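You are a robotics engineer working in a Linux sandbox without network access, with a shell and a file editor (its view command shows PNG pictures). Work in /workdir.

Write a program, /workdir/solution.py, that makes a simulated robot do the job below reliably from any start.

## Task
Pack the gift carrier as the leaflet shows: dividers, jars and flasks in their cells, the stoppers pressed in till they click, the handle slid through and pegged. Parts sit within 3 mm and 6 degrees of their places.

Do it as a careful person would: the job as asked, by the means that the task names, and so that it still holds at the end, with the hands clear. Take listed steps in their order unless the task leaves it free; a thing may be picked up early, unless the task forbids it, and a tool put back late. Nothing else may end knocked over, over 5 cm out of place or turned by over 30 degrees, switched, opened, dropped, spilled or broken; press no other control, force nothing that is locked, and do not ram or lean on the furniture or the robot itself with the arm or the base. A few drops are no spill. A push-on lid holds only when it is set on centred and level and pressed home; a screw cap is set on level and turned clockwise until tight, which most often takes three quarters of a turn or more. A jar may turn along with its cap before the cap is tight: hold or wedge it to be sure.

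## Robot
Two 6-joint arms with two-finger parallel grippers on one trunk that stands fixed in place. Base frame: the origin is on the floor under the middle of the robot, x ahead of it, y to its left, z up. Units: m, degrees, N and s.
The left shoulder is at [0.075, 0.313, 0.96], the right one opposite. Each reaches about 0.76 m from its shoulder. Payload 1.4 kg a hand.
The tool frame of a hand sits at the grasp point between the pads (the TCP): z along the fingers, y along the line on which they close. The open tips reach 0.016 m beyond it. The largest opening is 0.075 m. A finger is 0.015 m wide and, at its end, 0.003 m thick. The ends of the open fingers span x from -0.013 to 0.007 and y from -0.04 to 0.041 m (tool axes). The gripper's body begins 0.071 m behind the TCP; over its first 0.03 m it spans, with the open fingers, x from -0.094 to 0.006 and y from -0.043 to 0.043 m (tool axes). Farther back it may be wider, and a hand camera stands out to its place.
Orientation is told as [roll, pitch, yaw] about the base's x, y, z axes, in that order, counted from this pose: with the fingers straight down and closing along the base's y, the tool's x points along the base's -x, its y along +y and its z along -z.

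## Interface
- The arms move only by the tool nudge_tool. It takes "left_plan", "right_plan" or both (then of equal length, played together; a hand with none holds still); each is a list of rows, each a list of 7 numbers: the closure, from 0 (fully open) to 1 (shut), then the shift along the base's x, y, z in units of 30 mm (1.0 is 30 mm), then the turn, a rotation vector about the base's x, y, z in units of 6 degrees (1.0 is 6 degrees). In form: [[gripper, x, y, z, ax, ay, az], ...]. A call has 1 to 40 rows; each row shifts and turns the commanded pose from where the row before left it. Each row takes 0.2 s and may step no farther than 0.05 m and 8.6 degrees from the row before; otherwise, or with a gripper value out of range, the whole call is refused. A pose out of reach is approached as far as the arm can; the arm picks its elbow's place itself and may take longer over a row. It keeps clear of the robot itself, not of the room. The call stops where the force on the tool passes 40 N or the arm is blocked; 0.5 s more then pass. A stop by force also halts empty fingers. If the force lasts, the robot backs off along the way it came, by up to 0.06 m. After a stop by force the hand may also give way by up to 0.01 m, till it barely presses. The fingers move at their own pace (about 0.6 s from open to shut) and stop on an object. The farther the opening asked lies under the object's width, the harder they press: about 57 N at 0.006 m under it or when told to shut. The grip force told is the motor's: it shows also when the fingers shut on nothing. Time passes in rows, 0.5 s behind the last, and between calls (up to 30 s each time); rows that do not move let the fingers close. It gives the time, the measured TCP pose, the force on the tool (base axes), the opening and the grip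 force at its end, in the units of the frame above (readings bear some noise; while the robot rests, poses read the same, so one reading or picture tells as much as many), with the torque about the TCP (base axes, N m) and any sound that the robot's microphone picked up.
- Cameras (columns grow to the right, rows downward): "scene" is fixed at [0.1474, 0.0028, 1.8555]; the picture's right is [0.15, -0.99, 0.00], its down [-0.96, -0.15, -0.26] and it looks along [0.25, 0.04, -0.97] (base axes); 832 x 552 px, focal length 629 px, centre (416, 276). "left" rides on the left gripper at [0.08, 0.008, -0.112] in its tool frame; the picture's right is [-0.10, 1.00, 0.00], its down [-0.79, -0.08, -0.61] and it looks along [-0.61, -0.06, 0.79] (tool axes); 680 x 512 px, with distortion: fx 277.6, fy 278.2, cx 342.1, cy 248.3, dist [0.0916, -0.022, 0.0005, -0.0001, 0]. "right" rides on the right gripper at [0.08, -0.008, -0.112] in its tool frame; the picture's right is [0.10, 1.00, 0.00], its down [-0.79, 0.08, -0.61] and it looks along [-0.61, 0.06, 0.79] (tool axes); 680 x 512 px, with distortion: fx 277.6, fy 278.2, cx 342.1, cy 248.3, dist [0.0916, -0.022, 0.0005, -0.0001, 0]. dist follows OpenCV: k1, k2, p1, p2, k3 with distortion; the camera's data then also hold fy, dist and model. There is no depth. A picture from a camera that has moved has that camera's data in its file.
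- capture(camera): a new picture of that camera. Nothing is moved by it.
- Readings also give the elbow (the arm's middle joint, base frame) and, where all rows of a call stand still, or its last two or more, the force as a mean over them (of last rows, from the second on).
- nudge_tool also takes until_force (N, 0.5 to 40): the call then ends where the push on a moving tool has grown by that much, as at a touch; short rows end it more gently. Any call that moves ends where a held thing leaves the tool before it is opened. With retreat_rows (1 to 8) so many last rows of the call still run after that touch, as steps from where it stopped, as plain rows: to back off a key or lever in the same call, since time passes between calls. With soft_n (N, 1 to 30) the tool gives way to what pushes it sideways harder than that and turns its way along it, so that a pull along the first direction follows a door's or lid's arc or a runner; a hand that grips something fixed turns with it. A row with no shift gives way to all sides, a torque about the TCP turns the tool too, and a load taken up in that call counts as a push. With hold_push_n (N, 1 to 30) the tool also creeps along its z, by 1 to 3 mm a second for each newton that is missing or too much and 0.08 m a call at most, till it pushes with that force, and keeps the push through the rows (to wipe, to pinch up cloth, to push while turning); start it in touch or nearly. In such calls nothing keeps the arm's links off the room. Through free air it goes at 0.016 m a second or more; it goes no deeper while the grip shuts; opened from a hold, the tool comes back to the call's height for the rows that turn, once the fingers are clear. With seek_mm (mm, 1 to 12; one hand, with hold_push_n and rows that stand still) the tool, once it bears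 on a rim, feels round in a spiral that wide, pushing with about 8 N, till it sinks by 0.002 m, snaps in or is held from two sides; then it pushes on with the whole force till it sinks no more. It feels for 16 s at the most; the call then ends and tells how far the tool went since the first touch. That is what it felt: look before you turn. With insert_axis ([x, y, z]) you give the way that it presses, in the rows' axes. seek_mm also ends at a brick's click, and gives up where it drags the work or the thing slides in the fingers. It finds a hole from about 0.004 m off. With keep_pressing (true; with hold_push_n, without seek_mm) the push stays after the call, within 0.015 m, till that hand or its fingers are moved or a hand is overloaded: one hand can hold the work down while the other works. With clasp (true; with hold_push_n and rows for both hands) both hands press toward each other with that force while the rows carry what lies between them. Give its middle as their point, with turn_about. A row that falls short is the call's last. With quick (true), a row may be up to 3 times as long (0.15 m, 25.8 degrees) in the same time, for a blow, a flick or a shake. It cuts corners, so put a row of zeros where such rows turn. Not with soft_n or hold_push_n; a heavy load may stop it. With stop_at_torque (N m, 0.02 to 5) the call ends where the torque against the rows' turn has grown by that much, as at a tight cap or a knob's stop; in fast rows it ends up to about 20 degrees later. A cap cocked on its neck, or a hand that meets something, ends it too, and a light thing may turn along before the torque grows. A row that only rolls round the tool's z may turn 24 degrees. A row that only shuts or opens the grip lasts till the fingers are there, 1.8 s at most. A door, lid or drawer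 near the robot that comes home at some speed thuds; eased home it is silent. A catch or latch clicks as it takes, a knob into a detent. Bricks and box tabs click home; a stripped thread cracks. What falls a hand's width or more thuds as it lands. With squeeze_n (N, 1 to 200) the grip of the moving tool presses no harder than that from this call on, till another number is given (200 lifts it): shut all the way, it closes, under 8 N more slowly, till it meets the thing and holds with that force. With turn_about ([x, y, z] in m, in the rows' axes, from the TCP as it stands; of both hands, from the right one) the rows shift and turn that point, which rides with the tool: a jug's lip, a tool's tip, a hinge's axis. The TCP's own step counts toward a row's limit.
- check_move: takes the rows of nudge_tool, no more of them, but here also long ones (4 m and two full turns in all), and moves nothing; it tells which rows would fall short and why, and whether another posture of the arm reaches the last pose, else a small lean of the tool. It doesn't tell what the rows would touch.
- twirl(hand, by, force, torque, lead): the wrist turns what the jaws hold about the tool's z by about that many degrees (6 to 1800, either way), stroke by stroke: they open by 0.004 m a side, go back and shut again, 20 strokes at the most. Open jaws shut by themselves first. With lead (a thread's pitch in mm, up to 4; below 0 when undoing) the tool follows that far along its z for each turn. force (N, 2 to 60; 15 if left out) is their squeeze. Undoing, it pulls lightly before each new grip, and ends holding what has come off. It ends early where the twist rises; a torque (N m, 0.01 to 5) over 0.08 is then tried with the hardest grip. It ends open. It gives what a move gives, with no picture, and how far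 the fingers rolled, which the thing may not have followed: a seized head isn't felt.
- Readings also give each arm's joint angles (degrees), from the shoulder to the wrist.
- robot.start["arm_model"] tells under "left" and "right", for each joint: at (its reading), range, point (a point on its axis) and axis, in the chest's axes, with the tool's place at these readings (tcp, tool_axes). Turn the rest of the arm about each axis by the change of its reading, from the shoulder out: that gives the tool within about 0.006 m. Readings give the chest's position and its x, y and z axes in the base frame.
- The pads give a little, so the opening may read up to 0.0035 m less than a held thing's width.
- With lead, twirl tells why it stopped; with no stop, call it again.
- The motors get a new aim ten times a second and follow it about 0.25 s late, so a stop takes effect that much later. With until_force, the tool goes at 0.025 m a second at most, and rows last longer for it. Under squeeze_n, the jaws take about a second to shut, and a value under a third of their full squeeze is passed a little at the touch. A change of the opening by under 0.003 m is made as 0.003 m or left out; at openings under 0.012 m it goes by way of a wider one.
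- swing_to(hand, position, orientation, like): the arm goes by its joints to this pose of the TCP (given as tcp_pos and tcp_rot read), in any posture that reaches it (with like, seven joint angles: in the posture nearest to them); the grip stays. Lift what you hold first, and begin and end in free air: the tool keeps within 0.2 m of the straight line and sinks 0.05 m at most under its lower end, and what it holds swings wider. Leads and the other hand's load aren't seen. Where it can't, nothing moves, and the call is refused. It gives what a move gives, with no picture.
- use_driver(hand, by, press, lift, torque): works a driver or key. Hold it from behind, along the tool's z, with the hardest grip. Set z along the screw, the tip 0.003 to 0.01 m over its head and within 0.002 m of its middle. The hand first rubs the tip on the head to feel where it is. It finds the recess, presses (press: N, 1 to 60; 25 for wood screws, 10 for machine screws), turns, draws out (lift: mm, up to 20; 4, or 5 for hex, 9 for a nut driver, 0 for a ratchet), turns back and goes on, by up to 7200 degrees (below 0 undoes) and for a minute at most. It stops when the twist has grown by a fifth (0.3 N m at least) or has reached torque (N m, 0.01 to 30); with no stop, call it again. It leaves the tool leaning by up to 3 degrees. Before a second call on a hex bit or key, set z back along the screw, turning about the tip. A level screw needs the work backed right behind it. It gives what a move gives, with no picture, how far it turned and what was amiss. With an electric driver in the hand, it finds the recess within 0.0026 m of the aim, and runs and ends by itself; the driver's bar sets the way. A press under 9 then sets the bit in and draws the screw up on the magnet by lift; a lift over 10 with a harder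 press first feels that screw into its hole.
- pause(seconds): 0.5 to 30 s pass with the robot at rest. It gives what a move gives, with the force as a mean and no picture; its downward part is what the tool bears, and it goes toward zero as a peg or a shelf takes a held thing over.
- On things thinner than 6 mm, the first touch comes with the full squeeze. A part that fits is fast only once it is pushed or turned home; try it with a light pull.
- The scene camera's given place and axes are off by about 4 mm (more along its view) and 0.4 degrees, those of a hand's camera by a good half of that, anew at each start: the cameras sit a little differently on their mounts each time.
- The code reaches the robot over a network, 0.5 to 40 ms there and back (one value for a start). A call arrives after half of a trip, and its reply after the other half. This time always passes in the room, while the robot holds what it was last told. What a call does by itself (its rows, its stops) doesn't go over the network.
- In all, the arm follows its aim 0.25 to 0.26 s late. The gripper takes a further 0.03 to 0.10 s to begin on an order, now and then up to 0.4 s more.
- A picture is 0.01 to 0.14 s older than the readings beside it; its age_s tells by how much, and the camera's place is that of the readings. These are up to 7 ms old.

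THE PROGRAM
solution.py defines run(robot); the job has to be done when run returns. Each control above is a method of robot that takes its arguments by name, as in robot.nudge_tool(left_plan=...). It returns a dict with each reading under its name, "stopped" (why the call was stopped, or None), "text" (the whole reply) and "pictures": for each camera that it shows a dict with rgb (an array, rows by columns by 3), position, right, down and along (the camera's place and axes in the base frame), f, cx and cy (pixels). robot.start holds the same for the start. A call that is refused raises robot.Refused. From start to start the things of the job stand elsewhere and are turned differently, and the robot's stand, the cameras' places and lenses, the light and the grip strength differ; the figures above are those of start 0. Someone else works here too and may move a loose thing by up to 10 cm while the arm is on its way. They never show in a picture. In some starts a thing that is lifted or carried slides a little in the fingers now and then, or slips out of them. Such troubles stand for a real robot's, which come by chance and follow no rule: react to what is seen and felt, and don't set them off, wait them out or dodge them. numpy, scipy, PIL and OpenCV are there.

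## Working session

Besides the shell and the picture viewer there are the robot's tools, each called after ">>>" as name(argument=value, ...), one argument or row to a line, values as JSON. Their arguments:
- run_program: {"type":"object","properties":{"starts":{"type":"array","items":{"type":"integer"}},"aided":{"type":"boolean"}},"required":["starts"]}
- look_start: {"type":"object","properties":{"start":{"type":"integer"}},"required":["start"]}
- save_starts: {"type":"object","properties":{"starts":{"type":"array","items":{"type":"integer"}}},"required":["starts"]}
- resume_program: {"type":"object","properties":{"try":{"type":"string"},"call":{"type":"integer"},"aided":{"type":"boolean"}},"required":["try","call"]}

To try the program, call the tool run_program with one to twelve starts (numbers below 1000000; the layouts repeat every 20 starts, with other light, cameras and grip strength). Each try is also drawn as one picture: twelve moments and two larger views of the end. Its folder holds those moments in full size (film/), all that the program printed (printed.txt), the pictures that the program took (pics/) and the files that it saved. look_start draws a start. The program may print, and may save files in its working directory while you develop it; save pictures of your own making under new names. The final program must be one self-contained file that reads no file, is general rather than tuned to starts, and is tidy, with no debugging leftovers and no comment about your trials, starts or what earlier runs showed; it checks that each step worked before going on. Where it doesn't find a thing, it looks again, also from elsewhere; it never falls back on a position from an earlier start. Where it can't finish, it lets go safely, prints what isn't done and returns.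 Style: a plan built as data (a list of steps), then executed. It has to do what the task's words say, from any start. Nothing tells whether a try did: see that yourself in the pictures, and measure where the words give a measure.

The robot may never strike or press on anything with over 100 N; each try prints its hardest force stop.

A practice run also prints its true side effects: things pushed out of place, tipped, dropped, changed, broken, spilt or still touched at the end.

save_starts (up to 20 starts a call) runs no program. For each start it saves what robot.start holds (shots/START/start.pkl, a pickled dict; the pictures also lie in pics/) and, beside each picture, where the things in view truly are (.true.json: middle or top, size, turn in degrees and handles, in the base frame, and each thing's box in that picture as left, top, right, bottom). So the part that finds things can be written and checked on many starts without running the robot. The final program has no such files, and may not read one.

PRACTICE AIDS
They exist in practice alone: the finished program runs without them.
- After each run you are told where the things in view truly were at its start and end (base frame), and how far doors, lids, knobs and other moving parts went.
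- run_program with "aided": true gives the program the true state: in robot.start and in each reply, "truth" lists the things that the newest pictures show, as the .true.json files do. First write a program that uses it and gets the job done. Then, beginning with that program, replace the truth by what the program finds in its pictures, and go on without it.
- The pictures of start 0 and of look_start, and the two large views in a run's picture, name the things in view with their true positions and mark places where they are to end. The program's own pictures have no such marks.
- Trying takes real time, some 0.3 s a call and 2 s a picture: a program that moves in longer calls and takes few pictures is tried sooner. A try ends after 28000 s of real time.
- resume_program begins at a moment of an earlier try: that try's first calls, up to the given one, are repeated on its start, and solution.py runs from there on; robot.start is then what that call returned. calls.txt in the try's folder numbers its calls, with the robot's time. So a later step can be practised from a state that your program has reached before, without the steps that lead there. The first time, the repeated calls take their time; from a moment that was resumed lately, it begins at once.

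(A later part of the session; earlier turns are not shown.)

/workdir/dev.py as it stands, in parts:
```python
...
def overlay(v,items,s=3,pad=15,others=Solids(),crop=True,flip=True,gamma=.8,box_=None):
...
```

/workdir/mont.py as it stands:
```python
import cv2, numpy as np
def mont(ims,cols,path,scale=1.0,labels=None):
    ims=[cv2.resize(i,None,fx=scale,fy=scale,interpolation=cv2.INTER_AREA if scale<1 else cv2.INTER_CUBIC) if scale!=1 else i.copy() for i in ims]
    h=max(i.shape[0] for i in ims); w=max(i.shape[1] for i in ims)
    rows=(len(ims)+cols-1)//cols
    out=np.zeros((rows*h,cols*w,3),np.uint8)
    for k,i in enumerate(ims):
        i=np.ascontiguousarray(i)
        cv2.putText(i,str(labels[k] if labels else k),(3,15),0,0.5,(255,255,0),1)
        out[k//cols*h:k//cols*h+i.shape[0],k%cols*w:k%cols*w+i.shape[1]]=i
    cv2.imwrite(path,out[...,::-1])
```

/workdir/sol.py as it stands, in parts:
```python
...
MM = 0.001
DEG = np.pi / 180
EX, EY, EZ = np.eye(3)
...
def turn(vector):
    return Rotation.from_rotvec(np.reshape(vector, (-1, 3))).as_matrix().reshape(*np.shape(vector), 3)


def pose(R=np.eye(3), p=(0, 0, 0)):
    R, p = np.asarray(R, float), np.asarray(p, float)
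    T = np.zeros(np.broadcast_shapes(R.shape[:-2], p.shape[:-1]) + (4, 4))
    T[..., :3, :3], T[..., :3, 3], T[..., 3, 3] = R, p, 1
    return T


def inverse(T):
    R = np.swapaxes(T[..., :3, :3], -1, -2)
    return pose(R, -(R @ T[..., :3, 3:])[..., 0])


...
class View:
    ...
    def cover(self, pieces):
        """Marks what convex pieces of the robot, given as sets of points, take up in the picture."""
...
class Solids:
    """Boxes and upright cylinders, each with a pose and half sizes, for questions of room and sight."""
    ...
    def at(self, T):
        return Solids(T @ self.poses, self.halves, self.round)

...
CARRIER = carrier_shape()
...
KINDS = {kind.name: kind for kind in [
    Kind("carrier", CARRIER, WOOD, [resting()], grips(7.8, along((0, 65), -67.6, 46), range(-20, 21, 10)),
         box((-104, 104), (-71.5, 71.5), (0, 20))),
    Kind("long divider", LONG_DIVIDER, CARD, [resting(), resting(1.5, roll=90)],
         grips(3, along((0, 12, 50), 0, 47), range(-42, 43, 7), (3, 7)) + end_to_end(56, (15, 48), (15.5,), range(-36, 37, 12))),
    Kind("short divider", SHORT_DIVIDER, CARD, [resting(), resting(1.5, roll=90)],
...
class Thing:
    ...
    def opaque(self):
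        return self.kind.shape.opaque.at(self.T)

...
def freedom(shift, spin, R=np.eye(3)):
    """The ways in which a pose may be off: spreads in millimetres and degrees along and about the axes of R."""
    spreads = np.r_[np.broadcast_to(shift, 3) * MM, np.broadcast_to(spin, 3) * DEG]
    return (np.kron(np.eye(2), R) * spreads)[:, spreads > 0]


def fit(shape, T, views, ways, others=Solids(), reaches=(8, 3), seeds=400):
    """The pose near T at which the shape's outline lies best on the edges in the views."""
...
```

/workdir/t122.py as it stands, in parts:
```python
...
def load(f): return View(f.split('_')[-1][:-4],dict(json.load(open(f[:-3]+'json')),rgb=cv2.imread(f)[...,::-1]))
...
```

View /workdir/runs/073_start231/film.png

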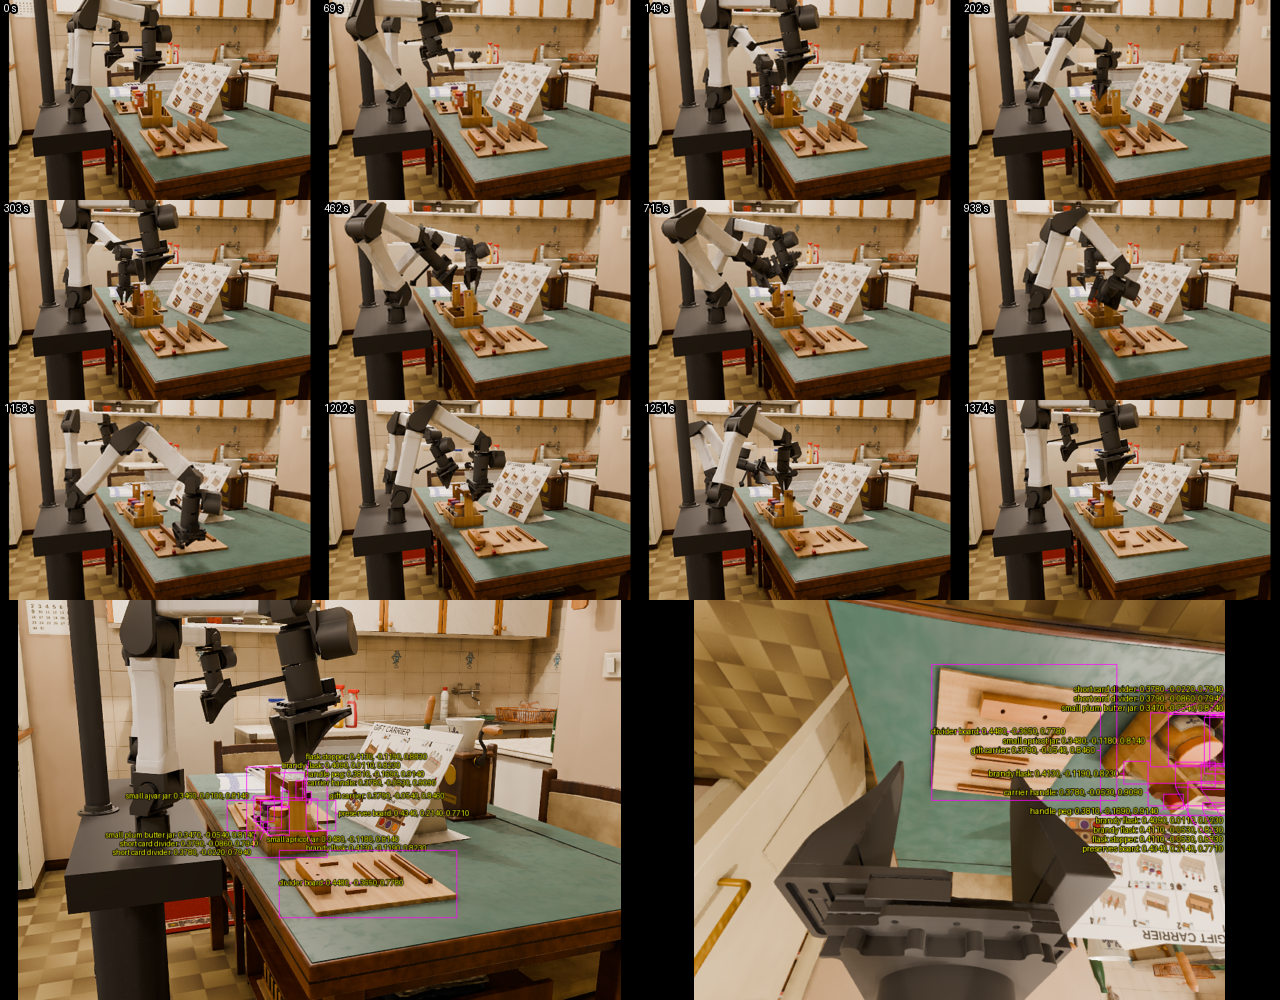

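```bash
cd /workdir && grep capture runs/073_start231/calls.txt | tail -42 | awk '{printf "%s(%d) ", $1, $2}'; echo; python t110.py 073_start231 0.379,-0.03,0.88 760 998 lrs 0.16; cat runs/073_start232/printed.txt; grep -i -E "stop|force" runs/073_start232/calls.txt | head; ls runs/073_start232/film
```

```text
826(1153) 839(1171) 840(1171) 841(1171) 846(1176) 847(1176) 848(1176) 868(1201) 869(1201) 870(1201) 875(1205) 876(1205) 877(1205) 887(1215) 888(1215) 889(1215) 894(1221) 895(1221) 896(1221) 899(1232) 901(1234) 914(1250) 915(1250) 916(1250) 919(1253) 920(1253) 921(1253) 925(1259) 926(1259) 927(1259) 930(1271) 932(1272) 946(1299) 947(1299) 960(1313) 961(1313) 964(1324) 966(1325) 980(1351) 981(1351) 995(1365) 996(1365) 
33
Trying again: the flask lies otherwise in the hand than planned
Trying again: the stopper is not where it was
The carrier is packed.
00_0s.png
01_57s.png
02_97s.png
03_179s.png
04_284s.png
05_441s.png
06_604s.png
07_827s.png
08_997s.png
09_1197s.png
10_1229s.png
11_1342s.png
```

View /workdir/v/x.jpg

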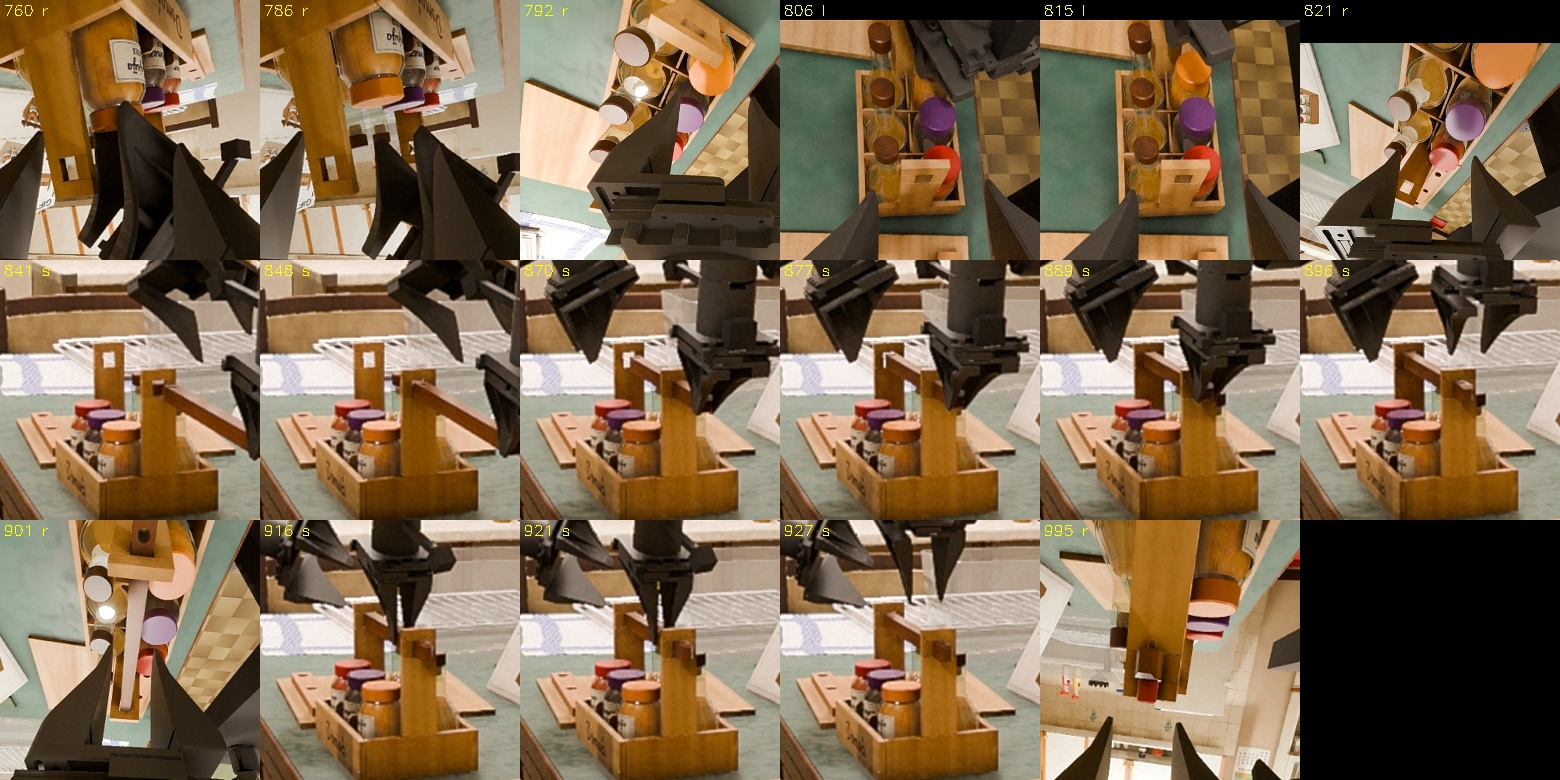

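```bash
cd /workdir && cat > t138.py <<'EOF'
from dev import *
import json
from t122 import load
run='runs/073_start231'
fs=[f for f in sorted(glob.glob(run+'/pics/*.png'),key=lambda f:int(f.split('/')[-1].split('_')[0])) if not f.split('/')[-1].startswith('000')]
caps=dict((int(l.split()[0]),f) for l,f in zip([l for l in open(run+'/calls.txt') if 'capture' in l],fs))
C=pose(turn(EZ*-88.4*DEG),np.array([379,-54,760])*MM); ims=[]
def views(cs):
    V=[load(caps[c]) for c in cs]
    for v in V:
        m=max((fit(CARRIER,C,[v],freedom(a,b),Solids(),(24,12,6,3,2),1500) for a,b in((12,4),(6,2))),key=lambda m:m.score*m.count**.2); v.T=C@inverse(m.T)@v.T; v.cover([])
    return V
for name,seat,cs in (('peg',(-116,0,135),(960,961)),('stopper',(-65,32.5,109.4),(815,819,821)),('stopper',(0,32.5,109.4),(815,819,821)),('long divider',(0,0,5.5),(815,819,821))):
    cs=[c for c in cs if c in caps]; V=views(cs); k=KINDS[name]; T=C@pose(p=np.array(seat)*MM)
    m=fit(k.shape,T,V,freedom(3,.5),CARRIER.opaque.at(C),(8,4,2),1500); print(name,seat,cs,'score %.2f'%m.score,np.round((inverse(C)@m.T)[:3,3]*1e3-seat,1))
    ims+=[cv2.resize(overlay(v,[(k.shape,T)],others=CARRIER.opaque.at(C),pad=25,box_=260),(300,300)) for v in V]
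mont(ims,4,'v/x.jpg')
EOF
OMP_NUM_THREADS=1 timeout 100 python t138.py
python - <<'EOF'
import re
L=[l.split() for l in open('/workdir/runs/073_start232/calls.txt')]
print([(l[0],l[1]) for l in L if l[3]=='capture'][-140:])
EOF
```

```text
peg (-116, 0, 135) [960, 961] score 0.56 [-0.6  0.6 -1.6]
stopper (-65, 32.5, 109.4) [815, 821] score 0.77 [ 0.3 -0.3 -0.3]
stopper (0, 32.5, 109.4) [815, 821] score 0.82 [ 0.1  0.4 -0.9]
long divider (0, 0, 5.5) [815, 821] score 0.72 [-0.   0.9 -0.2]
[('300', '458.1'), ('314', '486.5'), ('315', '486.5'), ('321', '501.0'), ('329', '510.1'), ('331', '512.1'), ('333', '516.4'), ('335', '518.0'), ('348', '540.3'), ('349', '540.4'), ('351', '543.8'), ('352', '543.9'), ('365', '556.1'), ('366', '556.2'), ('374', '565.0'), ('375', '565.1'), ('378', '572.3'), ('380', '573.9'), ('393', '594.4'), ('394', '594.5'), ('396', '596.7'), ('397', '596.7'), ('410', '609.6'), ('411', '609.7'), ('419', '618.5'), ('420', '618.6'), ('423', '627.8'), ('425', '629.7'), ('438', '653.6'), ('439', '653.7'), ('467', '686.4'), ('468', '686.5'), ('471', '694.3'), ('473', '696.6'), ('486', '717.9'), ('487', '717.9'), ('512', '746.9'), ('513', '747.0'), ('516', '762.1'), ('518', '764.3'), ('531', '785.3'), ('539', '793.9'), ('541', '796.1'), ('544', '805.2'), ('546', '807.8'), ('548', '810.4'), ('550', '817.8'), ('552', '824.1'), ('554', '827.0'), ('556', '829.2'), ('558', '831.8'), ('560', '838.8'), ('562', '842.0'), ('564', '845.9'), ('566', '849.3'), ('568', '854.3'), ('570', '856.8'), ('572', '859.4'), ('574', '866.8'), ('576', '873.5'), ('578', '877.1'), ('580', '879.3'), ('582', '881.9'), ('584', '888.8'), ('586', '891.8'), ('588', '895.6'), ('590', '899.0'), ('591', '899.1'), ('593', '905.8'), ('595', '907.4'), ('608', '932.0'), ('609', '932.1'), ('644', '973.1'),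 ('645', '973.1'), ('648', '984.2'), ('650', '986.0'), ('663', '1006.1'), ('664', '1006.1'), ('666', '1008.8'), ('667', '1008.9'), ('680', '1021.1'), ('681', '1021.1'), ('693', '1033.6'), ('694', '1033.7'), ('697', '1042.3'), ('699', '1044.1'), ('712', '1068.1'), ('713', '1068.2'), ('715', '1071.0'), ('716', '1071.1'), ('722', '1076.9'), ('723', '1077.0'), ('736', '1089.3'), ('737', '1089.3'), ('745', '1098.1'), ('746', '1098.2'), ('749', '1106.9'), ('751', '1108.5'), ('764', '1129.6'), ('765', '1129.7'), ('767', '1133.8'), ('768', '1133.8'), ('781', '1146.1'), ('782', '1146.2'), ('790', '1154.7'), ('791', '1154.7'), ('794', '1159.9'), ('797', '1168.9'), ('800', '1177.7'), ('802', '1179.3'), ('815', '1197.0'), ('816', '1197.0'), ('817', '1197.1'), ('822', '1201.4'), ('823', '1201.5'), ('824', '1201.6'), ('844', '1224.4'), ('845', '1224.5'), ('846', '1224.6'), ('851', '1229.0'), ('852', '1229.1'), ('853', '1229.2'), ('863', '1238.6'), ('864', '1238.6'), ('865', '1238.7'), ('868', '1242.7'), ('869', '1242.7'), ('870', '1242.8'), ('873', '1251.4'), ('875', '1253.0'), ('888', '1276.0'), ('889', '1276.1'), ('900', '1287.9'), ('901', '1288.0'), ('904', '1297.4'), ('906', '1299.1'), ('919', '1320.2'), ('920', '1320.3'), ('933', '1334.0'), ('934', '1334.1')]
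```

View /workdir/v/x.jpg

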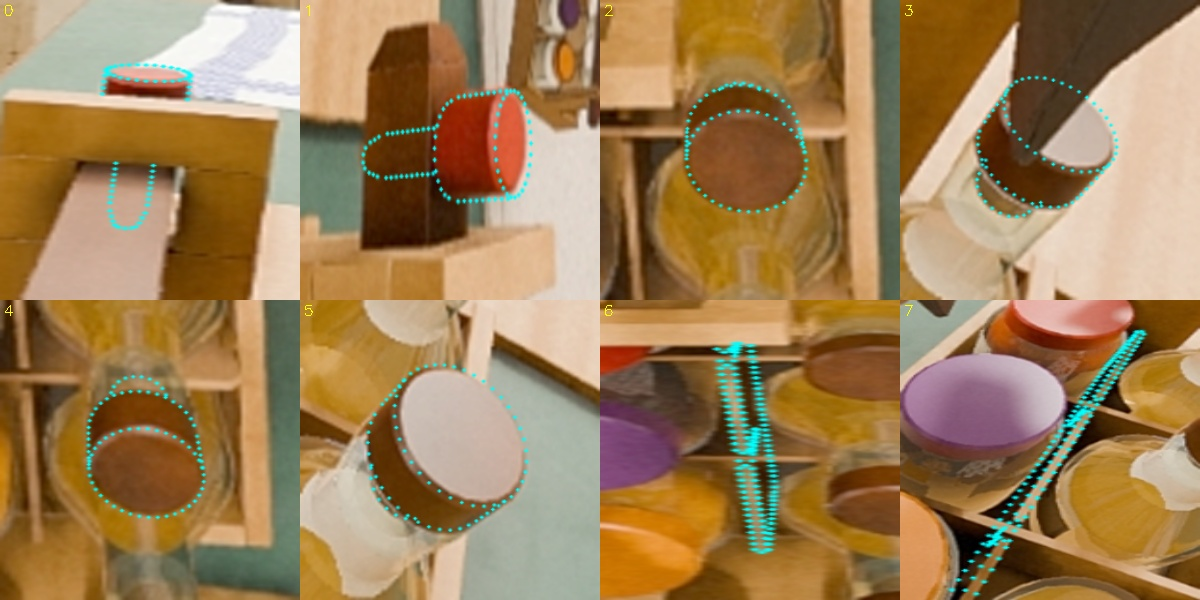

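```bash
cd /workdir && cmp solution.py runs/072_start221/solution.py && cmp solution.py runs/073_start254/solution.py && echo identical; grep -nE "^(import|from) " solution.py; grep -nE "open\(|pickle|json|imwrite|imread|np\.(load|save)|truth|print\(" solution.py; grep -niE "\b(trial|debug|todo|earlier run|start [0-9]+|layout)" solution.py; wc -l solution.py; sed -n 1,12p solution.py
```

```text
identical
7:import collections
8:import contextlib
9:import copy
10:import itertools
12:import cv2
13:import numpy as np
14:from scipy import sparse
15:from scipy.sparse.csgraph import connected_components, dijkstra
16:from scipy.spatial.transform import Rotation
2549:    print(f"Trying again: {trouble}")
2602:    print("Not done: " + "; ".join(undone) if undone else "The carrier is packed.")
1017:            todo = clear & (lengths > 0.008 * parts)
1018:            q = starts[todo] + steps[todo] * (np.arange(parts)[:, None, None] + 0.5) / parts
1019:            clear[todo] = self.free(q.reshape(-1, 6)).reshape(parts, -1).all(axis=0)
2602 solution.py
"""Packs the gift carrier as its leaflet shows.

The arms read their poses some degrees off, so the program first calibrates them from their own
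cameras. It then finds every part by matching its outline in several pictures, and works through
PLAN. Lengths are in metres and angles in radians; poses are 4x4 matrices in the base frame.
"""
import collections
import contextlib
import copy
import itertools

import cv2
```

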